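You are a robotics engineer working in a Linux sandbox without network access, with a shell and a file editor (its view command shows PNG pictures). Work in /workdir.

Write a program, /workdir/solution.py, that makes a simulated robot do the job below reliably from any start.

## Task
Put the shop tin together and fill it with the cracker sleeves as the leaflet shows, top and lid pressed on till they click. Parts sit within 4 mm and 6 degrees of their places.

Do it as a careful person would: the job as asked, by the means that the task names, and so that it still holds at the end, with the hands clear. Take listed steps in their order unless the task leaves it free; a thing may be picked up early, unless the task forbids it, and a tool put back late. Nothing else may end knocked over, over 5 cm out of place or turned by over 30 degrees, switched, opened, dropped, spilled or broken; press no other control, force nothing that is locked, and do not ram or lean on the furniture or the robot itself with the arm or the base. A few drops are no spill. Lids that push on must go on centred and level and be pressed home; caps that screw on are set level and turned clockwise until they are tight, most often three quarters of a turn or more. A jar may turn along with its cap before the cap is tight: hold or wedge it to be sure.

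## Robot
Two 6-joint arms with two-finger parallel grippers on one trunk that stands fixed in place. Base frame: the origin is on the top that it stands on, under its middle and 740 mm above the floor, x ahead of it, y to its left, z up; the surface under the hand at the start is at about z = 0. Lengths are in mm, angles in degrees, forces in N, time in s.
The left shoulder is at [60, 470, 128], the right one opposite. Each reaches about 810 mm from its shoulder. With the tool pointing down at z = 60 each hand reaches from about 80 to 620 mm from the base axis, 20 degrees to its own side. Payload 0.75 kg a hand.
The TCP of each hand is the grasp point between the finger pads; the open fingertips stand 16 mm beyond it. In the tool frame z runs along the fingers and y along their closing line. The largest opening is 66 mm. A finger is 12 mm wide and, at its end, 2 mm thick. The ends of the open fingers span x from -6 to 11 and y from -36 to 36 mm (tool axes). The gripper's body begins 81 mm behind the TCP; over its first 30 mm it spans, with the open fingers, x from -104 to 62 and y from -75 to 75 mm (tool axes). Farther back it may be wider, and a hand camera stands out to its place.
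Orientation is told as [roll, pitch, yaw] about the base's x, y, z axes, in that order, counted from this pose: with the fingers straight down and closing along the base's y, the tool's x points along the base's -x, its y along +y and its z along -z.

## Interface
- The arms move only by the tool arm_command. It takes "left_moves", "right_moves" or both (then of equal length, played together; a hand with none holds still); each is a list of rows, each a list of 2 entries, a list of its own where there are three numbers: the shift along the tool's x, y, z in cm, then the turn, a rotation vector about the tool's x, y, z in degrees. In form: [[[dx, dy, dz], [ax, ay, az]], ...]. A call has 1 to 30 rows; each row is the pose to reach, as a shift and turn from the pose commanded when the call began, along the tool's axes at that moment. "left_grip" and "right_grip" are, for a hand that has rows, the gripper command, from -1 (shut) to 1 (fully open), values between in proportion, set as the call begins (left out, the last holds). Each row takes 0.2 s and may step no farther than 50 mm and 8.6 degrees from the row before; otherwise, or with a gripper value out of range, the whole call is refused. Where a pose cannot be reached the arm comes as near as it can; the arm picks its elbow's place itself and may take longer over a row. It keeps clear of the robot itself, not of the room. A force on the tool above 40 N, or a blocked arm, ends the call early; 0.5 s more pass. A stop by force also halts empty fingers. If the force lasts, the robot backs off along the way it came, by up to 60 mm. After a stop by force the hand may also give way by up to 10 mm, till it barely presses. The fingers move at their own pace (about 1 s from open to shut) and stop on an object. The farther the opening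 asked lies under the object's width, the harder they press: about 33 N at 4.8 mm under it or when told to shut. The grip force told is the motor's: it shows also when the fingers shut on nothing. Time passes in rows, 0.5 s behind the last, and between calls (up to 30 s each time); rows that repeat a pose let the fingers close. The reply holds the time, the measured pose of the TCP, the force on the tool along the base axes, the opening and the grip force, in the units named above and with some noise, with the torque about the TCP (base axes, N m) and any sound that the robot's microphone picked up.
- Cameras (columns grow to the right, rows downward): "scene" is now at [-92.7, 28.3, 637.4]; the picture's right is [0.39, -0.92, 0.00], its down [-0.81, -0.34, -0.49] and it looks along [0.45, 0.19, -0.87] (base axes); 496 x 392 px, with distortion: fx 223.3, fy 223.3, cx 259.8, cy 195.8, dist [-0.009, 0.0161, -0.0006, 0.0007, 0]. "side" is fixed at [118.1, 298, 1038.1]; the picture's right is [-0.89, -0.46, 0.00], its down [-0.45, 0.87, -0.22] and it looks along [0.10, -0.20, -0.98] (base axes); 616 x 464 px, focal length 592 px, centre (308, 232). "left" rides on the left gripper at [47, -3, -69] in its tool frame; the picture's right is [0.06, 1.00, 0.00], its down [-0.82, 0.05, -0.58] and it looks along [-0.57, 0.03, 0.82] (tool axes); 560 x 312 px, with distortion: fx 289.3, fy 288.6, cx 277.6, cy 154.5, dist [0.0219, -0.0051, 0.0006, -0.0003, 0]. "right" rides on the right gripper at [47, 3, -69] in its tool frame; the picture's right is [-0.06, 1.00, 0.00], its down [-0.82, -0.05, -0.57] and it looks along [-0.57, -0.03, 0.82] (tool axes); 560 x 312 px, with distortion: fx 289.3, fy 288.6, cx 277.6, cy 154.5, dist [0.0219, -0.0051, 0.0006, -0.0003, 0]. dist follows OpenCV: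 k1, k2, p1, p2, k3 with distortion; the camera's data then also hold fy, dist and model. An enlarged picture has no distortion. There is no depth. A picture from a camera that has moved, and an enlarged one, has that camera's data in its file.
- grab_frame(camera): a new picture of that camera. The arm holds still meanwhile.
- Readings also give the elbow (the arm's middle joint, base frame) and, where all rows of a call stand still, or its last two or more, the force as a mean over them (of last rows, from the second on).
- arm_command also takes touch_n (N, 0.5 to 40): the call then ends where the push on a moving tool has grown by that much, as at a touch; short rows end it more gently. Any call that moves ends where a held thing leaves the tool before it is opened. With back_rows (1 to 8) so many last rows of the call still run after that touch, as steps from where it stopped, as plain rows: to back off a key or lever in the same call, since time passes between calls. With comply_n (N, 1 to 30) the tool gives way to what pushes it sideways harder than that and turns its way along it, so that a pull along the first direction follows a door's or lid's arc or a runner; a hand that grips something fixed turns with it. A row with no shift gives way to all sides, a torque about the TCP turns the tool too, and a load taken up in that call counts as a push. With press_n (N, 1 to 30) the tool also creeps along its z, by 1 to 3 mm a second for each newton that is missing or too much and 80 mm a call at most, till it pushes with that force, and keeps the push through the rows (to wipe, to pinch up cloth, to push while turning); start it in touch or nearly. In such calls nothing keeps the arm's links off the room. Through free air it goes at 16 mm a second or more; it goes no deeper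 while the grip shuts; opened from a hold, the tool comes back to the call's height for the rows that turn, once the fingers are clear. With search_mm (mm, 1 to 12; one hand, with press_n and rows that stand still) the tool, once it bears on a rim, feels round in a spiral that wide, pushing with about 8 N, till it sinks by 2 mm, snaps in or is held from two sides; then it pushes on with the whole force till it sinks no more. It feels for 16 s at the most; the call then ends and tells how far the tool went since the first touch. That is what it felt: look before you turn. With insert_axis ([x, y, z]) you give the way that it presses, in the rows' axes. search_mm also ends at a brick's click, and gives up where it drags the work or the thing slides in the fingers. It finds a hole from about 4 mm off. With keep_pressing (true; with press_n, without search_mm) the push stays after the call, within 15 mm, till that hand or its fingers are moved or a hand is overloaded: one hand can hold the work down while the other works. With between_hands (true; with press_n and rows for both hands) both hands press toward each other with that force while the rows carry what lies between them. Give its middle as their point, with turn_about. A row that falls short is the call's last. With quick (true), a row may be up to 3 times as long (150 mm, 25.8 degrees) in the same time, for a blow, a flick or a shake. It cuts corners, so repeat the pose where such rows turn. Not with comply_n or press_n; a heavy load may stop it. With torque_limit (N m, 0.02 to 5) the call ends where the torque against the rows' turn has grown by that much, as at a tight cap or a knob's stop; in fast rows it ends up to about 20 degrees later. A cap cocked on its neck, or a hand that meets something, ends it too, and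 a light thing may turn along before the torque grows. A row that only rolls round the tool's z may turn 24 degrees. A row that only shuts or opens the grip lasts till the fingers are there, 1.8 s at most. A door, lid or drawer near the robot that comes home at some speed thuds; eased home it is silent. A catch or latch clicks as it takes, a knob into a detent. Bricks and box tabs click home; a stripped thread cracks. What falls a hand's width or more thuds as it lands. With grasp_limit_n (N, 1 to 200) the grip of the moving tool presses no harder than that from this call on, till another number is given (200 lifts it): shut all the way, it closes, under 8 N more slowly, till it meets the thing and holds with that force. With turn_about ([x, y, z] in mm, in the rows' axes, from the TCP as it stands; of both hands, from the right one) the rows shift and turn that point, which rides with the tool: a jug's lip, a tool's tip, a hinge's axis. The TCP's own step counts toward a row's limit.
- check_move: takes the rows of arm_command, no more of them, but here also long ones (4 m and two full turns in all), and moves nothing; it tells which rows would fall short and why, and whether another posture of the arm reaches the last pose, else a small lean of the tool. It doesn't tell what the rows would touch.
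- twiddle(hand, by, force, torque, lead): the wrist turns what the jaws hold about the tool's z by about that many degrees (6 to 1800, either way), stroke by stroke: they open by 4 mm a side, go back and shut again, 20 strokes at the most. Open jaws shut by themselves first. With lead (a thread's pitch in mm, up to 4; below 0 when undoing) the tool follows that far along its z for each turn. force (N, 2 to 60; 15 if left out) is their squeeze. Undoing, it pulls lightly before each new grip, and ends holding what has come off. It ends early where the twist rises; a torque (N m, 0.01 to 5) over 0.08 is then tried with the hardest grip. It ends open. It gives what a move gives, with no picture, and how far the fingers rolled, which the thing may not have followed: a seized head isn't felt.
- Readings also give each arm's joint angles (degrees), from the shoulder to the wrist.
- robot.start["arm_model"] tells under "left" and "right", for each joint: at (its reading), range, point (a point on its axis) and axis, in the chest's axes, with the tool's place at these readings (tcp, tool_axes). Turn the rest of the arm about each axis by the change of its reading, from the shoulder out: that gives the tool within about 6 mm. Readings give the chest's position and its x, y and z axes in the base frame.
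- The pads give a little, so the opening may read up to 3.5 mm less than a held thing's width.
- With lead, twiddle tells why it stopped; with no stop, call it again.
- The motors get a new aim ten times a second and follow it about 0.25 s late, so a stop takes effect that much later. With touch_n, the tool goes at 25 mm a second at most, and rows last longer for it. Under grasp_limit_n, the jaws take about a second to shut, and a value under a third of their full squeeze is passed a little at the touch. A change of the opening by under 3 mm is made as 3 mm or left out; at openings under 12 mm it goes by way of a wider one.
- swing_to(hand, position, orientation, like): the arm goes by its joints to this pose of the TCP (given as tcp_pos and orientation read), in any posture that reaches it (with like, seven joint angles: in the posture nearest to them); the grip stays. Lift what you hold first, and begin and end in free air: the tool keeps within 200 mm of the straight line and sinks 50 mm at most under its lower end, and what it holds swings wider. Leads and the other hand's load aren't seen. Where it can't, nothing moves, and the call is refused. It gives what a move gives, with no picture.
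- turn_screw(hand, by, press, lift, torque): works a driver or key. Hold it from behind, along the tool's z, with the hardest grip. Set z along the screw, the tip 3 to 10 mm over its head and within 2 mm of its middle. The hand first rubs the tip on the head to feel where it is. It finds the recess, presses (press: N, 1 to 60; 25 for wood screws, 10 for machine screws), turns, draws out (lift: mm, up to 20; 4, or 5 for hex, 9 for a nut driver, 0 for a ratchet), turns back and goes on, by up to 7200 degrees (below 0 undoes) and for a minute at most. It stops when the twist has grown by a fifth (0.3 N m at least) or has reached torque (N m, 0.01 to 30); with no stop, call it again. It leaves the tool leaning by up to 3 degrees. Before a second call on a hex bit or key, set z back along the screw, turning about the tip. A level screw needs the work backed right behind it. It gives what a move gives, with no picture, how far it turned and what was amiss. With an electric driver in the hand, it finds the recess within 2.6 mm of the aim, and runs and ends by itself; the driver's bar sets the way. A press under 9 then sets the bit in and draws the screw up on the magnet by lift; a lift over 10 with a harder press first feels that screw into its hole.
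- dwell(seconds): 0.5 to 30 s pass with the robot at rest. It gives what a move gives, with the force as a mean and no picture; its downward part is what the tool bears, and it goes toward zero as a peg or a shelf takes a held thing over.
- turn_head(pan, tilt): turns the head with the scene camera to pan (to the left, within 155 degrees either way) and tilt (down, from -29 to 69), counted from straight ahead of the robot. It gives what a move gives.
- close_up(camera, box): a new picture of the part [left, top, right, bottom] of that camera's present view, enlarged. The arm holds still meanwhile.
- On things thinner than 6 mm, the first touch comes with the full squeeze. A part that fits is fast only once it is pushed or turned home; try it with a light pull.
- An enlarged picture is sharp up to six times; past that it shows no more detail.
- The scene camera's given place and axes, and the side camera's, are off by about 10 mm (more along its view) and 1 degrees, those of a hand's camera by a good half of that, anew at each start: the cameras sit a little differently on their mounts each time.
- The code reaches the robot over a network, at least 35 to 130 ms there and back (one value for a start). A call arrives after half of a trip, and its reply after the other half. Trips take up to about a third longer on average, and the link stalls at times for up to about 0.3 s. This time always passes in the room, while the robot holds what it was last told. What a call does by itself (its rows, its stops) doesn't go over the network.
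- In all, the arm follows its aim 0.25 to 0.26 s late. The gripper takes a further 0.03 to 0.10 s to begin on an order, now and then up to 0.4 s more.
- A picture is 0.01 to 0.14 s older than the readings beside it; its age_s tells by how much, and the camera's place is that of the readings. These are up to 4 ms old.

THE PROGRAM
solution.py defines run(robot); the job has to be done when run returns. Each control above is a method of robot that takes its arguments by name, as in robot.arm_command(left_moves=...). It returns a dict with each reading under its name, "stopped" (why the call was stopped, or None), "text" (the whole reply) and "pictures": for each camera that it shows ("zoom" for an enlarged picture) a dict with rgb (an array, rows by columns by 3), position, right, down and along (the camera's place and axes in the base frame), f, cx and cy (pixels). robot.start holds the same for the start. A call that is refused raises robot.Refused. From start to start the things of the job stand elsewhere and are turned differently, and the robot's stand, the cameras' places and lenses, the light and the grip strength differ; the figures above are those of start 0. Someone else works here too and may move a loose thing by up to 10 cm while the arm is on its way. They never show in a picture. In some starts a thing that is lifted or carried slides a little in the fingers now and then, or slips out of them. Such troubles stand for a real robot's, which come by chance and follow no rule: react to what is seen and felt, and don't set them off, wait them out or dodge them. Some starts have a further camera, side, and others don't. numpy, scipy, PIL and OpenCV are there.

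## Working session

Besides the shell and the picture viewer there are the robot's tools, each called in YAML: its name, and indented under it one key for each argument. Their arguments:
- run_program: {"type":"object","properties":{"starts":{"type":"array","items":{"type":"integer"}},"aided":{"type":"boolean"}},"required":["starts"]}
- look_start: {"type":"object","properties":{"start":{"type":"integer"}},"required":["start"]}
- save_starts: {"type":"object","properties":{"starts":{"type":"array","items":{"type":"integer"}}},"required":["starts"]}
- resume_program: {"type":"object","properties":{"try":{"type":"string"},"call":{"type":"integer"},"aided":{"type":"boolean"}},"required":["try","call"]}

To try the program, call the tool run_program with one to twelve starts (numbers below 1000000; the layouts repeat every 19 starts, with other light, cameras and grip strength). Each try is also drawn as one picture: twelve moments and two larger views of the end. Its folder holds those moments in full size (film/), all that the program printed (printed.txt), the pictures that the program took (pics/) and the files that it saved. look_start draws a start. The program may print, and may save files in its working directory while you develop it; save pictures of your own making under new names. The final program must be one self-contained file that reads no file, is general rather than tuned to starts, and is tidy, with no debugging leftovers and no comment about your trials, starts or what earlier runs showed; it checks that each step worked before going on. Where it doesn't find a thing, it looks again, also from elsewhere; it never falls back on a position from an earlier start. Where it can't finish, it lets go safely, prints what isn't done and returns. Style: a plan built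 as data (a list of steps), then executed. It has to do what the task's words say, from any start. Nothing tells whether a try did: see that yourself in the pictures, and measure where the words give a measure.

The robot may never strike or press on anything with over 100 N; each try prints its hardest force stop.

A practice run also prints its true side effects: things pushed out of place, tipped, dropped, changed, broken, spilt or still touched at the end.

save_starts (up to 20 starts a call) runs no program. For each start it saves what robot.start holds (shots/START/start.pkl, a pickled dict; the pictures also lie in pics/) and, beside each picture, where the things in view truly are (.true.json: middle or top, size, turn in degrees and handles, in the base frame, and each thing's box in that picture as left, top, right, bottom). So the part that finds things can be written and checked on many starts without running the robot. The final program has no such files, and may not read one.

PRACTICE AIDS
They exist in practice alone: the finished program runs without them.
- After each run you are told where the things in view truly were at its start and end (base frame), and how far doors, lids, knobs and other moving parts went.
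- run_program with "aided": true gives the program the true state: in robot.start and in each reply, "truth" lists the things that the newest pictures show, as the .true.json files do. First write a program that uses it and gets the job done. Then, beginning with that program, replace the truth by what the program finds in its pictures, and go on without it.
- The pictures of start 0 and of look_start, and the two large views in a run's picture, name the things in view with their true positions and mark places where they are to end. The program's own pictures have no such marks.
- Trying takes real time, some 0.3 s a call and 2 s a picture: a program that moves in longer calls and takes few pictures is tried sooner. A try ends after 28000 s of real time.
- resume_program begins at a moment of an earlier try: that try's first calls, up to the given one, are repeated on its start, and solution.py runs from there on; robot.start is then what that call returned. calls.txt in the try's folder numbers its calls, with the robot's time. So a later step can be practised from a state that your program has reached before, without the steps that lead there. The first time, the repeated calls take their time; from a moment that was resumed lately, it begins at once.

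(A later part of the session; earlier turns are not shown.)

```bash
cd /workdir && sed -n 860,1290p solution.py
```

```text
    def note(self, reply):
        self.reading = tool_pose(reply[self.name + "_tcp_pos"], reply[self.name + "_orientation"])
        self.told = self.reading @ self.mount
        self.opening = reply[self.name + "_opening"]

    @property
    def angles(self):
        return self.chain.inverse(self.reading)[0][0] + self.error[6:]

    @property
    def pose(self):
        return self.chain.forward(self.angles)[0]

    def true_mount(self, error):
        return moved(self.mount, error[:6], self.mount[:3, 3])

    def corrected(self, told, error):
        angles = self.chain.inverse(told @ inv(self.mount))[0][0]
        return self.chain.forward(angles + error[6:])[0] @ self.true_mount(error)

    def reach(self, poses):
        """Joint angles for the poses, and how far inside the arm's limits they lie."""
        return self.chain.inverse(poses, self.error[6:])

    def body(self, angles=None, opening=None, load=True):
        """The arm, and what it holds, at one set of joint angles or at all of a stack."""
        tools, places = self.chain.forward(self.angles if angles is None else angles)
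        parts = [balls_at(tools, gripper(round(self.opening if opening is None else opening))),
                 bar(places[2], places[4], 42), bar((places[1] + places[2]) / 2, places[2], 48)]
        if load and self.load:
            parts.append(balls_at(tools @ self.load.local, self.load.model.skin))
        return Balls(*parts)

    def send(self, poses, **options):
        """Commands the poses, one per row."""
        for first in range(0, len(poses), 20):
            steps = inv(self.command) @ np.array(poses[first:first + 20])
            rows = [[(step[:3, 3] / 10).tolist(), rotvec(step[:3, :3]).tolist()] for step in steps]
            reply = self.link("arm_command", **{self.name + "_moves": rows}, **options)
            self.command = poses[first:first + 20][-1]
            if reply["stopped"] or "out of reach" in reply["text"]:
                self.command = self.reading
                raise Trouble(f"the {self.name} arm was stopped: {reply['stopped'] or 'out of reach'}")

    def relax(self):
        """Makes the command the pose that the arm is in, which ends any push."""
        pose = self.reading
        self.link("swing_to", hand=self.name, position=pose[:3, 3].tolist(), orientation=orientation_of(pose).tolist())
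        self.command = pose

    def press(self, until):
        """Pushes straight down, harder and harder: with set forces first, then by aiming deeper, up to an overload."""
        down, moves = self.pose[:3, :3].T @ -UP, self.name + "_moves"
        for force in (10, 18, 24, 30):
            if not until():
                self.link("arm_command", **{moves: [STILL] * 12}, press_n=force, insert_axis=down.tolist())
        for _ in range(12):
            if until() or self.link("arm_command", **{moves: [[(0.3 * down).tolist(), [0, 0, 0]]] * 5})["stopped"]:
                break

    def lead(self, angles, way):
        """How far the command must lie from the joints for each to go down (-1), stand still (0) or go up (1)."""
        heights = (self.chain.forward(angles + np.eye(7, 6, -1))[0] @ [-20, 0, -110, 1])[:, 2]
        low, high = self.friction + SAG * (heights[1:] - heights[0])
        return (low + high) / 2 + way * (high - low) / 2

    def follow(self, goals, free=True, **options):
        """Takes the joints through the goals, each with its lead. In free air, what it lacks is learnt."""
        place, way, poses = self.angles - self.error[6:], np.zeros(6), [self.command]
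        for goal in np.reshape(goals, (-1, 6)) - self.error[6:]:
            moves = abs(goal - place) > 0.07
            way, place = np.where(moves, np.sign(goal - place), way), np.where(moves, goal, place)
            poses += list(between(poses[-1], self.chain.forward(place + self.lead(place, way))[0], 40, 6.5))
        self.send(poses[1:] + poses[-1:] * 3, **options)
        if free:
            short = np.clip(place + self.error[6:] - self.angles, -0.5, 0.5)
            self.friction = np.clip(self.friction + 0.2 * short * [way < 0, way > 0], FRICTION - 0.4, FRICTION + 0.4)

    def glide(self, pose, step=20.0, free=True):
        """Moves the tool in a straight line. Returns by how much it falls short."""
        angles, margin = self.reach(between(self.pose, pose, step, step / 5))
        require(margin.min() > 0 and abs(angles - self.angles).max() < 120, f"out of the {self.name} arm's reach")
        self.follow(angles, free)
        return pose[:3, 3] - self.pose[:3, 3]

    def settle(self, pose, tolerance=0.9, point=(0, 0, 0)):
        """Corrects until a point that rides with the tool is where it should be; its height matters least."""
        for _ in range(12):
            if np.linalg.norm(twist_between(self.pose, pose, apply(pose, point)) * [1, 1, 0.4, 1, 1, 1]) < tolerance:
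                return
            self.glide(pose)

    def grip(self, opening, **options):
        """Sets the jaws while the arm stands still."""
        value = float(np.clip(2 * opening / FULL_OPENING - 1, -1, 1))
        self.follow(self.angles, **{self.name + "_grip": value}, **options)

    def shut(self, force):
        """Shuts the jaws with no more than the given force, and waits until they rest."""
        self.grip(0, grasp_limit_n=force)
        for _ in range(10):
            before = self.opening
            self.link("dwell", seconds=0.5)
            if before - self.opening < 0.4:
                break

    def route(self, goal, solids, margin):
        """The legs, straight in the joints, of a way to the goal that keeps clear of the solids."""
        start = self.angles
        gap = min(self.body(end).clearance(solids) for end in (start, goal))
        margin = min(margin, 0.75 * gap - 0.5, gap - 0.5)
        clear = lambda a, b: self.body(self.leg(a, b, 12)).clearance(solids) >= margin
        if clear(start, goal):
            return [goal]
        stops = start + self.random.uniform(-0.1, 1.1, (600, 1)) * (goal - start) + self.random.normal(0, 16, (600, 6))
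        stops = stops[self.reach(self.chain.forward(stops)[0])[1] > 3]
        stops = stops[(abs(stops - self.reach(self.chain.forward(stops)[0])[0]) < 1).all(1)]
        length = np.linalg.norm(stops - start, axis=1) + np.linalg.norm(stops - goal, axis=1)
        out, back = [], []
        for stop in stops[np.argsort(length)]:
            if self.body(stop).clearance(solids) > margin + 5:
                leaves, arrives = clear(start, stop), clear(stop, goal)
                if leaves and arrives:
                    return [stop, goal]
                out += [stop] * int(leaves)
                back += [stop] * int(arrives)
        for first, second in itertools.product(out[:12], back[:12]):
            if clear(first, second):
                return [first, second, goal]
        raise Trouble(f"no free way for the {self.name} arm")

    def leg(self, start, end, step):
        """Joint angles along a straight leg, with about the given step of the tool between them."""
        tools = self.chain.forward(np.linspace(start, end, 9))[0]
        sweep = np.linalg.norm(np.diff(tools[:, :3, 3], axis=0), axis=1).max()
        turn = np.linalg.norm(rotvec(np.swapaxes(tools[:-1, :3, :3], 1, 2) @ tools[1:, :3, :3]), axis=1).max()
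        return np.linspace(start, end, int(8 * max(sweep, 6 * turn) / step) + 2)[1:]

    def travel(self, goal, solids, margin=22.0):
        if min(self.body(end).clearance([CLUTTER]) for end in (self.angles, goal)) > margin:
            solids = solids + [CLUTTER]
        for stop in self.route(goal, solids, margin):
            self.follow(self.leg(self.angles, stop, 34))

    def viewpoints(self, target, distances, elevations):
        """Joint angles, in no order, at which the camera looks at the target."""
        low, high = zip((-180, 180), elevations, (-100, 100), distances)
        azimuth, elevation, roll, distance = self.random.uniform(low, high, (4000, 4)).T
        axes = Rotation.from_euler("ZXZ", np.c_[azimuth, -90 - elevation, roll], degrees=True).as_matrix()
        cameras = frame(target - distance[:, None] * axes[:, :, 2], axes)
        angles, margin = self.reach(cameras @ inv(self.true_mount(self.error)))
        return angles[(margin > 7) & (abs(angles[:, 3]) < 75)]


# ---------------------------------------------------------------- what stands on the table

AREA = Box([100, -380, 0], [700, 480, 130]).corners
LOOKOUTS = [(330, 130, 0), (480, 30, 0), (200, 30, 0), (330, 340, 0)]


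class Thing:
    """A thing on the table, or on a carrier: the block, the tin or a hand."""

    def __init__(self, name, model, local=None, carrier=None):
        self.name, self.model, self.local, self.carrier = name, model, local, carrier
        self.lost = local is None
        self.home, self.seat, self.clicks = (local, carrier), None, 0

    @property
    def pose(self):
        return self.carrier.pose @ self.local if self.carrier else self.local

    def put(self, pose, carrier):
        self.carrier, self.local = carrier, inv(carrier.pose) @ pose if carrier else pose

    def extent(self, margin):
        return Box(self.model.bounds.low - margin, self.model.bounds.high + margin, self.pose).corners


def score_of(found):
    return found.score


def on_table(shift, turn):
    return freedom([shift, shift, 0], [0, 0, turn])


class Bench:
    """The robot and all that it knows of the table."""

    def __init__(self, robot):
        self.link = Link(robot)
        self.scene = Camera(self.link, "scene", [8, 8, 10, 0.8, 0.8, 0.8])
        self.hands = self.link.hands = [Hand(self.link, "left"), Hand(self.link, "right")]
        self.tin, self.leaflet, self.block = Thing("tin", TIN), Thing("leaflet", LEAFLET), Thing("block", BLOCK)
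        self.things, self.overview = [self.tin, self.leaflet], None

    def present(self, *left_out):
        return [thing for thing in self.things
                if thing not in left_out and not thing.lost and not getattr(thing.carrier, "lost", False)]

    def other(self, hand):
        return self.hands[hand is self.hands[0]]

    def riders(self, thing):
        return [other for other in self.things if other.carrier is thing and not other.lost]

    def solids(self, *left_out):
        """Everything that an arm could hit, without the given things and arms."""
        standing = [thing for thing in self.present(*left_out) if thing.carrier not in self.hands]
        return (FURNITURE + [hand.body() for hand in self.hands if hand not in left_out]
                + [solid for thing in standing for solid in thing.model.at(thing.pose)])

    def blockers(self, *left_out):
        """Everything that can hide a thing from a camera, without the given things and arms."""
        opaque = [thing for thing in self.present(*left_out) if not thing.model.clear]
        return (FURNITURE[1:] + [hand.body(load=False) for hand in self.hands if hand not in left_out]
                + [solid for thing in opaque for solid in thing.model.at(thing.pose)])

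    def pause(self, seconds=0.5):
        self.link("dwell", seconds=seconds)

    def park(self, *hands):
        for hand in hands:
            if abs(hand.angles - hand.rest).max() > 4:
                hand.travel(hand.rest, self.solids(hand))

    def picture(self, thing, cameras, margin=14):
        """A new, enlarged shot of the thing from each camera."""
        shots = [camera.shoot(thing.extent(margin)) for camera in cameras]
        for shot in shots:
            shot.blockers = self.blockers(thing)
        return shots

    def measure(self, thing, cameras, spread, margin=14):
        return fit(self.picture(thing, cameras, margin), thing.model, thing.pose, spread)

    def find(self, thing, camera, shot):
        """Looks for a lost thing where it was last and where the shot suggests, each time enlarged."""
        model, before = thing.model, thing.local
        shot.blockers = self.blockers()
        parts = [(model, np.eye(4))] + [(rider.model, rider.local) for rider in self.riders(thing)
                                        if rider.model.colour in (model.colour, "pink", "green", "red")]
        claimed = [solid for other in self.present() if other.model.colour in [part.colour for part, _ in parts]
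                   for solid in other.model.at(other.pose)]
        last = [] if before is None else [(0.3, placed(*before[:2, 3], 0, yaw_of(before)))]
        partly_hidden = bool(last and self.riders(thing))
        best, doubt = (model.enough - 0.2 * partly_hidden, None), max(8, model.bounds.high[:2].max() / 9)
        thing.lost = False
        for merit, guess in itertools.islice(itertools.chain(last, search(shot, parts, TABLE, model.yaws, claimed)), 7):
            thing.local = turned_like(guess, before, model.period)
            shots = self.picture(thing, [camera], 5 * doubt)
            fits = [fit(shots, model, thing.pose, spread) for spread in (on_table(doubt, 6), on_table(doubt + 8, 14))]
            thing.local = max(fits, key=score_of).pose
            found = self.measure(thing, [camera], on_table(2, 2))
            if found.count > 25 and found.score > model.sure and found.score + merit > best[0]:
                best = (found.score + merit, found.pose)
            if best[0] > model.enough + 0.2:
                break
        thing.lost = best[1] is None
        thing.local = before if thing.lost else best[1]
        if before is None and not thing.lost and thing in (self.tin, self.block):
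            group = [thing] + self.riders(thing)
            shot = camera.shoot(np.vstack([part.extent(14) for part in group]))
            shot.blockers = self.blockers(*group)
            self.orient(thing, [shot])

    def orient(self, thing, shots):
        """Of the turns that look much alike, takes the one in which the tin's windows or the block's plates fit."""
        poses = [thing.pose @ placed(yaw=yaw) for yaw in range(0, 360, thing.model.period)]
        parts = [(rider.model, rider.local) for rider in self.riders(thing)] or [(WINDOWS, np.eye(4))]
        scores = [sum(fit(shots, model, pose @ local, freedom(1, 0.5)).score for model, local in parts)
                  for pose in poses]
        thing.local = poses[np.argmax(scores)]

    def seek(self, wanted):
        """Looks for lost things from the head, and with the hands' cameras while any of the wanted is missing."""
        self.find_lost(self.scene, self.overview)
        for (x, y, z), hand in itertools.product(LOOKOUTS, self.hands):
            if not any(thing.lost for thing in wanted):
                break
            solids = self.solids(hand) + [CLUTTER]
            views = hand.viewpoints(np.array([x, y * np.sign(hand.chain.points[1, 1]), z]), (340, 420), (50, 85))
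            views = [view for view in views[:200] if hand.body(view).clearance(solids, 60) > 50]
            if views and not hand.load:
                hand.grip(FULL_OPENING)
                hand.travel(min(views, key=lambda view: np.linalg.norm(view - hand.rest)), solids, 40)
                self.pause()
                hand.balance(self.blockers())
                self.find_lost(hand, hand.shoot())
                self.park(hand)

    def find_lost(self, camera, shot):
        """Goes over the lost things until no more are found: each find may explain why another is partly hidden."""
        missing = None
        while missing != (missing := [thing for thing in self.things if thing.lost]):
            for thing in missing:
                if thing.home[1] is self.block:
                    self.find_in_slot(thing, camera)
                else:
                    self.find(thing, camera, shot)

    def find_in_slot(self, thing, camera):
        """Looks whether a plate is back in its slot, where it may lean and stand aside."""
        if not self.block.lost:
            thing.local, thing.carrier = thing.home
            found = self.measure(thing, [camera], freedom([8, 0.7, 0.5], [2.5, 0, 0.5], thing.pose[:3, :3]), 30)
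            thing.lost = found.score < thing.model.sure
            thing.put(found.pose, self.block)

    def review(self):
        """Takes a new overview, and counts as lost whatever no longer looks as it did in the last one."""
        earlier, self.overview = self.overview, self.scene.shoot(AREA)
        for thing in self.present(self.leaflet):
            if earlier and thing.carrier is None:
                points = apply(thing.pose, thing.model.cloud)
                then, now = (np.log(shot.sample("smooth", shot.project(points)) + 8)
                             for shot in (earlier, self.overview))
                thing.lost = (abs(now - then).max(1) > 0.3).mean() > 0.15

    def look_round(self, step):
        for hand in self.hands:
            hand.relax()
        self.park(*self.hands)
        self.link("turn_head", pan=0, tilt=55)
        self.pause()
        self.scene.balance(self.blockers())
        self.review()
        self.seek([self.tin])
        require(not self.tin.lost, "the tin is nowhere to be seen")

    def take_stock(self, step):
        if self.block not in self.things:
            loose = ["top", "lid"] + ["pink sleeve", "green sleeve"] * 2
            self.things += [self.block] + [Thing(name, KINDS[name].model) for name in loose]
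            self.things += [Thing(name, KINDS[name].model, placed(0, y, 12), self.block)
                            for name, y in zip(["pane"] * 3 + ["white divider", "brown divider"], SLOTS)]
        self.overview, self.leaflet.lost = None, True
        self.review()
        self.seek([thing for thing in self.things if thing is not self.leaflet])


def turned_like(pose, earlier, period):
    """The pose, turned by whole periods to face as nearly as it can the way of the earlier one."""
    if earlier is None:
        return pose
    return pose @ placed(yaw=period * round(wrap(yaw_of(earlier) - yaw_of(pose)) / period))


# ---------------------------------------------------------------- calibration


class Sighting:
    """The tin's pose as a camera saw it, and how that depends on the camera's errors."""

    def __init__(self, camera, shot, found):
        self.camera, self.told, self.shot, self.score = camera, camera.told, shot, found.score
        self.relative = inv(shot.pose) @ found.pose
        doubt = np.linalg.inv(found.information + 1e-3 * np.eye(6)) + np.diag([0.25] * 3 + [0.06] * 3) ** 2
        self.weight = np.linalg.cholesky(np.linalg.inv(doubt)).T
        nudged = [self.miss(camera.error + 0.01 * nudge, found.pose) for nudge in np.eye(len(camera.error))]
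        self.slopes = (np.array(nudged) - self.miss(camera.error, found.pose)).T / 0.01

    def miss(self, error, tin):
        return self.weight @ twist_between(self.camera.corrected(self.told, error) @ self.relative, tin, tin[:3, 3])


def varied(postures, count):
    """Postures that differ as much as can be, beginning with a middling one."""
    scaled = np.array(postures) * [2, 2, 1.5, 1, 1.5, 0.6]
    chosen = [cdist(scaled, [scaled.mean(0)]).argmin()]
    while len(chosen) < count:
        chosen.append(cdist(scaled, scaled[chosen]).min(1).argmax())
    return [postures[k] for k in chosen]


class CalibratedBench(Bench):
    def sight_tin(self, camera):
        """Where the camera sees the tin, whatever its own errors are."""
        shot, = self.picture(self.tin, [camera], 35)
        guess = self.tin.pose
        spots = TABLE[np.linalg.norm(TABLE - guess[:3, 3], axis=1) < 50]
        found = fit([shot], TIN, guess, freedom(4, 2), apply(guess, [0, 0, 80]))
        for _, rough in itertools.islice(search(shot, [(TIN, np.eye(4))], spots, [yaw_of(guess)]), 1):
            if found.score < 0.45:
                found = max(found, fit([shot], TIN, rough, freedom(7, 3), apply(rough, [0, 0, 80])), key=score_of)
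        return Sighting(camera, shot, fit([shot], TIN, found.pose, freedom(2, 1), apply(found.pose, [0, 0, 80])))

    def adjust(self, sightings):
        """Finds the errors of cameras and joints, and the tin's place, with which the sightings agree best."""
        cameras = [self.scene] + self.hands
        splits = np.cumsum([3] + [len(camera.doubt) for camera in cameras])[:-1]
        doubt = np.concatenate([[1e3] * 3] + [camera.doubt for camera in cameras])
        slopes = np.zeros((len(sightings), 6, len(doubt)))
        for rows, sighting in zip(slopes, sightings):
            first = splits[cameras.index(sighting.camera)]
            rows[:, :3] = sighting.weight[:, [0, 1, 5]]
            rows[:, first:first + sighting.slopes.shape[1]] = sighting.slopes
        for _ in range(3):
            values = np.concatenate([[0] * 3] + [camera.error for camera in cameras])
            misses = np.array([sighting.miss(sighting.camera.error, self.tin.pose) for sighting in sightings])
            trust = np.ones(len(sightings))
            for _ in range(8):
                normal = np.einsum("s,sri,srj->ij", trust, slopes, slopes) + np.diag(doubt ** -2.0)
                step = -np.linalg.solve(normal, np.einsum("s,sri,sr->i", trust, slopes, misses) + values / doubt ** 2)
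                left = np.linalg.norm(misses + slopes @ step, axis=1)
                trust = 1 / (1 + (left / 4) ** 2)
            (x, y, yaw), *errors = np.split(values + step, splits)
            self.tin.local = moved(self.tin.pose, np.array([x, y, 0, 0, 0, yaw]), self.tin.pose[:3, 3])
            for camera, error in zip(cameras, errors):
                camera.error = error
        return left

    def calibrate(self, step):
        """Looks at the tin from many postures of each arm, to learn where hands and cameras truly are."""
        self.review()
        self.seek([self.tin])
        require(not self.tin.lost, "the tin is nowhere to be seen")
        sightings = [self.sight_tin(self.scene)]
        for hand in self.hands:
            solids = self.solids(hand) + [CLUTTER]
            views = hand.viewpoints(apply(self.tin.pose, [0, 0, 70]), (240, 340), (35, 78))[:300]
            views = varied([view for view in views if hand.body(view).clearance(solids, 70) > 55], 10)
            good = 0
            for view in views[:1] + sorted(views[1:6], key=lambda angles: angles[5]) + views[6:]:
                hand.travel(view, solids, 40)
                hand.balance(self.blockers())
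                sighting = self.sight_tin(hand)
                if sighting.score > 0.36:
                    sightings.append(sighting)
```

```bash
cd /workdir && sed -n 1290,1711p solution.py
```

```text
                    sightings.append(sighting)
                    misses = self.adjust(sightings)
                    good = sum(miss < 6 for miss, sighting in zip(misses, sightings) if sighting.camera is hand)
                if good == 6:
                    break
            self.park(hand)
            again = self.sight_tin(self.scene)
            require(np.linalg.norm(again.miss(self.scene.error, self.tin.pose)) < 10, "the tin has been moved")
            require(good >= 4, f"the {hand.name} camera does not make out the tin")
        for sighting in sightings:
            sighting.shot.pose = self.tin.pose @ inv(sighting.relative)
        self.orient(self.tin, [sighting.shot for sighting in sightings])


# ---------------------------------------------------------------- choosing arm and grasp

Choice = collections.namedtuple("Choice", "cost hand thing grasp opening")
BACK_OFF = 70.0


def raised(pose, height):
    return placed(z=height) @ pose


def backed(pose, distance):
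    return pose @ placed(z=-distance)


def lean(tools):
    """The angle of tool poses from straight down."""
    return np.degrees(np.arccos(np.clip(-tools[..., 2, 2], -1, 1)))


def strain(hand, *stations, spare=3):
    """How near its limits the arm comes along the stations (infinite beyond them), for stacks of poses."""
    angles, margin = (np.array(values) for values in zip(*(hand.reach(poses) for poses in stations)))
    margin = np.where(np.ptp(angles, axis=0).max(1) < 90, margin.min(0), 0)
    cost = np.where(margin > spare, 0.5 * np.maximum(14 - margin, 0), np.inf)
    return (cost + abs(angles[0] - hand.rest) @ [0, 0, 0, 0.02, 0, 0.006]).reshape(stations[0].shape[:-2])


def room(hand, pose, opening, solids):
    """The gap round the open hand at a pose and on its way back from there."""
    angles = hand.reach([backed(pose, distance) for distance in (0, 8, 20, 40)])[0]
    return hand.body(angles, opening, load=False).clearance(solids, 12)


def least_drop(hand, kind, place, solids):
    """How far above its seat the part must be let go for the fingers to stay clear."""
    for drop in np.arange(0, 40, 2.0):
        if room(hand, raised(place, drop), kind.release, solids) > 2:
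            return drop
    return np.inf


def placings(bench, hand, step, grasps, spare=3):
    """The step's seat in each of its turns, and the tool's pose and the arm's strain for each seat and grasp."""
    kind = KINDS[step.kind]
    seats = np.array([step.seat @ placed(yaw=yaw) for yaw in kind.turns])
    places = (bench.tin.pose @ seats)[:, None] @ grasps
    hovers = raised(places, kind.hover - step.seat[2, 3])
    return seats, places, strain(hand, places, hovers, backed(places, 50), spare=spare)


def choose_grasp(bench, things, step):
    """The easiest way to take one of the things and put it in the step's seat, or None.

    In the tin, where there is little room, a thing is taken higher up and with the jaws less wide.
    """
    kind = KINDS[step.kind]
    opening, rises = (kind.release, (0, 4, 8, 12, 16)) if things[0].carrier is bench.tin else (kind.opening, (0,))
    grasps = np.concatenate([raised(kind.grasps, rise) for rise in rises])
    grasps = grasps[grasps[:, 2, 3] + 16 * grasps[:, 2, 2] < kind.model.height - 7]
    awkward = lean(grasps) / 8 + abs(grasps[:, 0, 3]) * (kind.model is PANE) / 15
    awkward += (grasps[:, 2, 3] - grasps[0, 2, 3]) / 3
    solids, others = bench.solids(*bench.hands), bench.solids(*bench.hands, *things)
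    best = Choice(np.inf, *[None] * 4)
    for hand in bench.hands:
        _, places, placing = placings(bench, hand, step, grasps)
        drops = {}
        for thing in things:
            picks, rooms = thing.pose @ grasps, {}
            costs = placing + awkward + strain(hand, picks, backed(picks, BACK_OFF), raised(picks, 70))
            for seat, grasp in zip(*np.unravel_index(np.argsort(costs, axis=None), costs.shape)):
                if costs[seat, grasp] >= best.cost:
                    break
                if grasp not in rooms:
                    rooms[grasp] = room(hand, picks[grasp], opening, solids)
                cost = costs[seat, grasp] + (max(7 - rooms[grasp], 0) if rooms[grasp] > 1 else np.inf)
                if cost >= best.cost:
                    continue
                key = (np.round(places[seat, grasp], 2) + 0.0).tobytes()
                if key not in drops:
                    drops[key] = least_drop(hand, kind, places[seat, grasp], others)
                cost += drops[key] / 4
                if cost < best.cost:
                    best = Choice(cost, hand, thing, grasps[grasp], opening)
    return best if best.hand else None


def choose_seat(bench, hand, step):
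    """The easiest turn of the step's seat for the part as the hand holds it, or None."""
    seats, places, costs = placings(bench, hand, step, inv(hand.load.local), spare=1)
    solids = bench.solids(*bench.hands)
    costs = [cost + least_drop(hand, KINDS[step.kind], place, solids) / 4 if np.isfinite(cost) else cost
             for place, cost in zip(places[:, 0], costs[:, 0])]
    return seats[np.argmin(costs)] if np.isfinite(min(costs)) else None


def choose_press(bench, thing):
    """The hand, and the tool's pose on the thing, with which it is pressed most easily."""
    poses = thing.pose @ PRESSES[thing.name][0]
    costs = np.array([strain(hand, poses, raised(poses, 45), raised(poses, -25)) + lean(poses) / 6
                      for hand in bench.hands])
    require(np.isfinite(costs.min()), f"neither arm can press on the {thing.name}")
    side, pose = np.unravel_index(costs.argmin(), costs.shape)
    return bench.hands[side], PRESSES[thing.name][0][pose]


# ---------------------------------------------------------------- the job

ATTEMPTS = 5
FAULTS = (Trouble, ValueError, IndexError, cv2.error)
FAINT = 0.6  # the share of a sure score at which a half hidden part still counts as seen
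UNGUIDED = np.array([1, 0, 1, 0, 1, 0])  # the ways in which shutting jaws leave a thing as it stands
# Where a part does not go in, the aim is shifted a little each time, in the axes of its seat.
NUDGES = [(0, 0), (0, 0), (1.2, 0.8), (-1.2, -0.8), (-1.2, 0.8), (1.2, -0.8)]


def holds(hand):
    low, high = KINDS[hand.load.name].held
    return low < hand.opening < high


def best_fit(shots, model, guess, narrow, wide, pivot=None):
    """The fit near the guess, unless one with more freedom is plainly better."""
    near, far = fit(shots, model, guess, narrow, pivot), fit(shots, model, guess, wide, pivot)
    far = fit(shots, model, far.pose, narrow, pivot)
    return far if far.score > max(1.09 * near.score, near.score + 0.035) else near


class Job(CalibratedBench):
    def carry_out(self, step):
        """Tries a step, from a safe state each time, and tells whether it is done."""
        self.nudges = itertools.cycle(NUDGES)
        for self.attempt in range(ATTEMPTS):
            try:
                if self.attempt:
                    self.recover()
                getattr(self, step.action)(step)
                return True
            except FAULTS as trouble:
                print(f"While trying to {step.what}: {trouble}.")
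        return False

    def recover(self):
        """Frees the hands from whatever they touch and parks them. A part that is still held stays in the hand."""
        self.pause(1.0)
        for hand in self.hands:
            hand.relax()
            if hand.load and not holds(hand):
                hand.load.put(hand.load.pose, None)
                hand.load.lost, hand.load = True, None
            if hand.load:
                self.lift(hand)
            elif hand.body().clearance([CLUTTER]) < 40:
                hand.grip(hand.opening + 8)
                self.back_off(hand)
        self.park(*self.hands)

    def finish(self):
        """Puts down what is still held and clears the hands away."""
        for hand in self.hands:
            for action in [self.recover] + [functools.partial(self.put_back, hand)] * 2 * bool(hand.load):
                with contextlib.suppress(*FAULTS):
                    action()

    def fit_in(self, step):
        """Takes a part of the step's kind, sets it in its seat and checks it there."""
        if any(thing.seat is step.seat for thing in self.things):
            return
        self.review()
        free = [thing for thing in self.things if thing.name == step.kind and thing.seat is None]
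        self.seek([self.tin] + free + [thing.carrier for thing in free if thing.carrier is self.block])
        require(not self.tin.lost, "the tin is nowhere to be seen")
        hand = next((hand for hand in self.hands if hand.load), None)
        if hand is None:
            free = [thing for thing in free if thing in self.present()]
            require(free, f"no {step.kind} is to be seen")
            choice = choose_grasp(self, [thing for thing in free if thing.carrier is self.tin] or free, step)
            require(choice, f"neither arm can bring the {step.kind} to its seat")
            hand = self.take(choice)
        seat = choose_seat(self, hand, step)
        if seat is None:
            self.put_back(hand)
            raise Trouble(f"the {step.kind} cannot be brought to its seat in this grip")
        thing, watcher = hand.load, self.other(hand)
        self.insert(hand, watcher, seat)
        self.let_go(hand, self.tin.pose @ seat, self.tin)
        self.park(hand)
        self.check(step, thing, [self.scene, watcher])
        thing.seat = step.seat
        self.park(*self.hands)

    def take(self, choice):
        """Looks at the thing once more from close by, grips it and lifts it clear."""
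        hand, thing, kind = choice.hand, choice.thing, KINDS[choice.thing.name]
        hand.grip(FULL_OPENING)
        hand.travel(hand.reach(backed(thing.pose @ choice.grasp, BACK_OFF))[0][0], self.solids(hand))
        for _ in range(2):
            self.pause()
            self.confirm(thing.carrier or thing, [hand, self.scene])
            pick = thing.pose @ choice.grasp
            hand.grip(choice.opening)
            hand.settle(backed(pick, 34), 1.5)
        require(np.linalg.norm(hand.glide(pick, 4, free=False)) < 8, f"the fingers ran into the {thing.name}")
        hand.settle(pick)
        hand.shut(kind.squeeze)
        if thing.carrier is not self.tin:
            thing.home = (thing.local, thing.carrier)
        askew = twist_between(inv(choice.grasp), inv(hand.pose) @ thing.pose, np.zeros(3))
        thing.local = moved(inv(choice.grasp), askew * UNGUIDED, np.zeros(3))
        thing.carrier, thing.clicks, hand.load = hand, self.link.clicks, thing
        require(holds(hand), f"the fingers missed the {thing.name}")
        self.lift(hand)
        require(holds(hand), f"the {thing.name} slipped out")
        return hand

    def confirm(self, thing, cameras):
        """Refines the place of a thing on the table; it is lost if it is no longer there."""
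        found = self.measure(thing, cameras, on_table(3, 2), 22)
        thing.lost = found.score < thing.model.sure
        require(not thing.lost, f"the {thing.name} is not where it was")
        thing.local = found.pose

    def lift(self, hand):
        """Raises the load straight up, to above all that stands on the table or as high as the arm reaches."""
        start, foot = hand.pose, hand.load.model.corners(hand.load.pose)[:, 2].min()
        poses = (raised(start, height) for height in np.arange(10, 180 - foot, 10))
        poses = list(itertools.takewhile(lambda pose: hand.reach(pose)[1][0] > 2, poses))
        if poses:
            hand.glide(poses[:3][-1], 8, free=False)
            hand.glide(poses[-1])

    def back_off(self, hand):
        """Draws the open fingers back along their length."""
        start = hand.pose
        for distance, step in ((20, 6), (45, 20), (60, 20)):
            if hand.reach(backed(start, distance))[1][0] > 1:
                hand.glide(backed(start, distance), step, free=False)

    def let_go(self, hand, pose, carrier):
        hand.grip(KINDS[hand.load.name].release)
        self.pause()
        hand.load.put(pose, carrier)
        hand.load = None
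        self.back_off(hand)
        self.pause()

    def put_back(self, hand):
        """Sets the load down where it was taken from."""
        if hand.load:
            local, carrier = hand.load.home
            pose = carrier.pose @ local if carrier else local
            tool = pose @ inv(hand.load.local)
            hand.travel(hand.reach(raised(tool, 45))[0][0], self.solids(hand))
            hand.settle(raised(tool, 28))
            self.lower(hand, tool, 8)
            self.let_go(hand, pose, carrier)
            self.park(hand)

    def lower(self, hand, goal, step):
        """Lowers the tool step by step from right above the goal, until it is there or something holds it up."""
        for pose in between(raised(goal, (hand.pose - goal)[2, 3]), goal, step, 3):
            short = hand.glide(pose, 4, free=False)
            if short[2] < -7.5:
                return

    def post(self, watcher, thing, pose):
        """Brings a free hand to where its camera tells most about the thing, held or standing in the given pose."""
        hand = self.other(watcher)
        sweep = [hand.angles]
        if hand.load:
            tool = pose @ inv(thing.local)
            sweep = hand.reach([tool, raised(tool, 25), raised(tool, -50), backed(raised(tool, -50), 60)])[0]
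        solids = self.solids(*self.hands) + [hand.body(np.array(sweep)), CLUTTER]
        blockers = self.blockers(thing, *self.hands) + [hand.body(sweep[0], load=False)]
        target, elevations = (5, (27, 55)) if hand.load else (0.8 * thing.model.height, (35, 75))

        def knowledge(view):
            seen = sight(view, thing.model, pose)
            slopes = slopes_about(seen.points, seen.push, pose[:3, 3])
            return slopes.T @ slopes

        known = np.eye(6) / 9 + 0.5 * knowledge(View(self.scene.lens, self.scene.outlook().pose, blockers))
        views = watcher.viewpoints(apply(pose, target * UP), (230, 330), elevations)
        rated = []
        for view in views[np.argsort(np.linalg.norm(views - watcher.rest, axis=1))][:400]:
            body = watcher.body(view, FULL_OPENING)
            eye = watcher.chain.forward(view)[0] @ watcher.true_mount(watcher.error)
            if (hand.load or thing.model.faces(pose, eye[:3, 3])) and body.clearance(solids, 50) > 40:
                doubt = np.diag(np.linalg.inv(known + knowledge(View(watcher.lens, eye, blockers + [body]))))
                rated.append((doubt @ [1, 1, 0.3, 1, 1, 1], view))
                if len(rated) == 60:
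                    break
        require(rated, f"the {watcher.name} camera finds no place to watch from")
        watcher.grip(FULL_OPENING)
        watcher.travel(min(rated, key=lambda entry: entry[0])[1], self.solids(watcher), 30)

    def watch(self, hand, watcher):
        """Measures where the tin is, and how the part lies in the fingers."""
        self.pause()
        thing, tool, cameras = hand.load, hand.pose, [watcher, self.scene]
        require(holds(hand), f"the {thing.name} slipped out")
        self.confirm(self.tin, cameras)
        sway = np.array(KINDS[thing.name].sway)
        found = best_fit(self.picture(thing, cameras + [hand] * (hand.opening > 40), 20), thing.model, thing.pose,
                         freedom([2.5, 1.2, 2.5], sway, tool[:3, :3]),
                         freedom([6, 1.5, 8], sway + [0.6, 4.5, 0.6], tool[:3, :3]), tool[:3, 3])
        require(found.score > FAINT * thing.model.sure, f"the {thing.name} is not to be made out in the hand")
        thing.put(found.pose, hand)

    def insert(self, hand, watcher, seat):
        """Lines the load up over its seat by sight, enters it and lowers it as far as the fingers can go."""
        thing, kind, floor = hand.load, KINDS[hand.load.name], seat[2, 3]
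        aim = seat @ placed(*next(self.nudges))
        over = lambda height: raised(self.tin.pose @ aim, height - floor)
        tool = lambda height: over(height) @ inv(thing.local)
        hand.travel(hand.reach(tool(kind.hover))[0][0], self.solids(hand))
        self.post(watcher, thing, over(kind.entry + 6))
        self.watch(hand, watcher)
        hand.settle(tool(kind.hover), 2.0, thing.local[:3, 3])
        for _ in range(4):
            for _ in range(3):
                hand.settle(tool(kind.entry + 6), point=thing.local[:3, 3])
                self.watch(hand, watcher)
                if np.linalg.norm((thing.pose - over(0))[:2, 3]) < 2.5:
                    break
            hand.settle(tool(kind.entry + 6), point=thing.local[:3, 3])
            self.lower(hand, tool(max(kind.entry - 24, floor - 2)), 8)
            self.watch(hand, watcher)
            miss = (thing.pose - over(0))[:2, 3]
            if thing.pose[2, 3] < max(kind.entry - 14, floor + 6.5) and np.linalg.norm(miss) < 4.5:
                break
            aim = seat @ placed(*next(self.nudges))
            hand.glide(raised(hand.pose, kind.entry + 8 - thing.pose[2, 3]), 6, free=False)
        else:
            raise Trouble(f"the {thing.name} does not enter")
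        if thing.pose[2, 3] > floor + 6.5:
            drop = least_drop(hand, kind, tool(floor), self.solids(*self.hands))
            require(np.isfinite(drop), f"the fingers have no room beside the {thing.name}")
            self.lower(hand, tool(floor + drop + 1), 14)
            require(thing.pose[2, 3] < floor + drop + 9, f"the {thing.name} sticks on its way down")
            if kind.loose:
                hand.settle(tool(floor + drop + 2), point=thing.local[:3, 3])

    def check(self, step, thing, cameras):
        """Makes sure by sight that a part sits where it was set; in doubt, each hand takes a closer look.

        A loose part near the limit is rather set anew.
        """
        loose, seat, middle = KINDS[step.kind].loose, thing.pose, apply(thing.pose, thing.model.height / 2 * UP)
        narrow = freedom([3, 3, 1.5], 0) if loose else freedom(1.2, 0.7)
        wide = freedom([1, 1, 8], 0.5) if thing.model.clear else freedom([4, 4, 12], 3)
        shots, seen = [], 0.0
        for hand in 2 * self.hands + [None]:
            shots += [shot for shot in self.picture(thing, cameras, 25) if thing.model.faces(seat, shot.pose[:3, 3])]
            found = best_fit(shots, thing.model, seat, narrow, wide, middle)
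            seen = max(seen, found.score)
            miss = twist_between(seat, found.pose, middle)
            aside = np.linalg.norm(miss[:2])
            seated = aside < 4.5 and abs(miss[2]) < 6 and np.linalg.norm(miss[3:]) < 6
            if hand is None or seated and found.score > thing.model.sure:
                break
            self.park(self.other(hand))
            with contextlib.suppress(Trouble):
                self.post(hand, thing, seat)
            self.pause()
            cameras = [hand]
        thing.lost = seen < FAINT * thing.model.sure
        thing.put(found.pose if loose or not seated else seat, None if thing.lost else self.tin)
        require(not thing.lost, f"the {thing.name} is not to be seen in its seat")
        require(seated, f"the {thing.name} does not sit in its seat")
        require(not (loose and aside > 2.9 and self.attempt < 2 and choose_grasp(self, [thing], step)),
                f"the {thing.name} stands {aside:.1f} mm aside")

    def press_on(self, step):
        """Sets a part on the tin and presses on its middle, harder and harder, until it clicks."""
        self.fit_in(step)
        thing = next(thing for thing in self.things if thing.seat is step.seat)
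        if self.link.clicks > thing.clicks:
            return
        hand, place = choose_press(self, thing)
        hand.grip(PRESSES[thing.name][1])
        hand.travel(hand.reach(raised(thing.pose @ place, 45))[0][0], self.solids(hand))
        self.pause()
        self.confirm(self.tin, [hand, self.scene])
        pose = thing.pose @ place
        hand.settle(raised(pose, 28))
        self.lower(hand, raised(pose, -4), 7)
        hand.press(until=lambda: self.link.clicks > thing.clicks or (hand.pose - pose)[2, 3] < -12)
        hand.relax()
        hand.grip(44)
        hand.glide(raised(hand.pose, 40), 10, free=False)
        self.park(hand)
        if self.link.clicks == thing.clicks:
            thing.seat = None
            raise Trouble(f"the {thing.name} does not click")
        self.check(step, thing, [self.scene])
        self.park(*self.hands)


def run(robot):
    job, steps = Job(robot), list(PLAN)
    while steps and job.carry_out(steps[0]):
        steps.pop(0)
    if steps:
        job.finish()
    for step in steps:
        print(f"Not done: {step.what}.")
    print("The job is not finished." if steps else "The tin is put together, filled and closed.")
```

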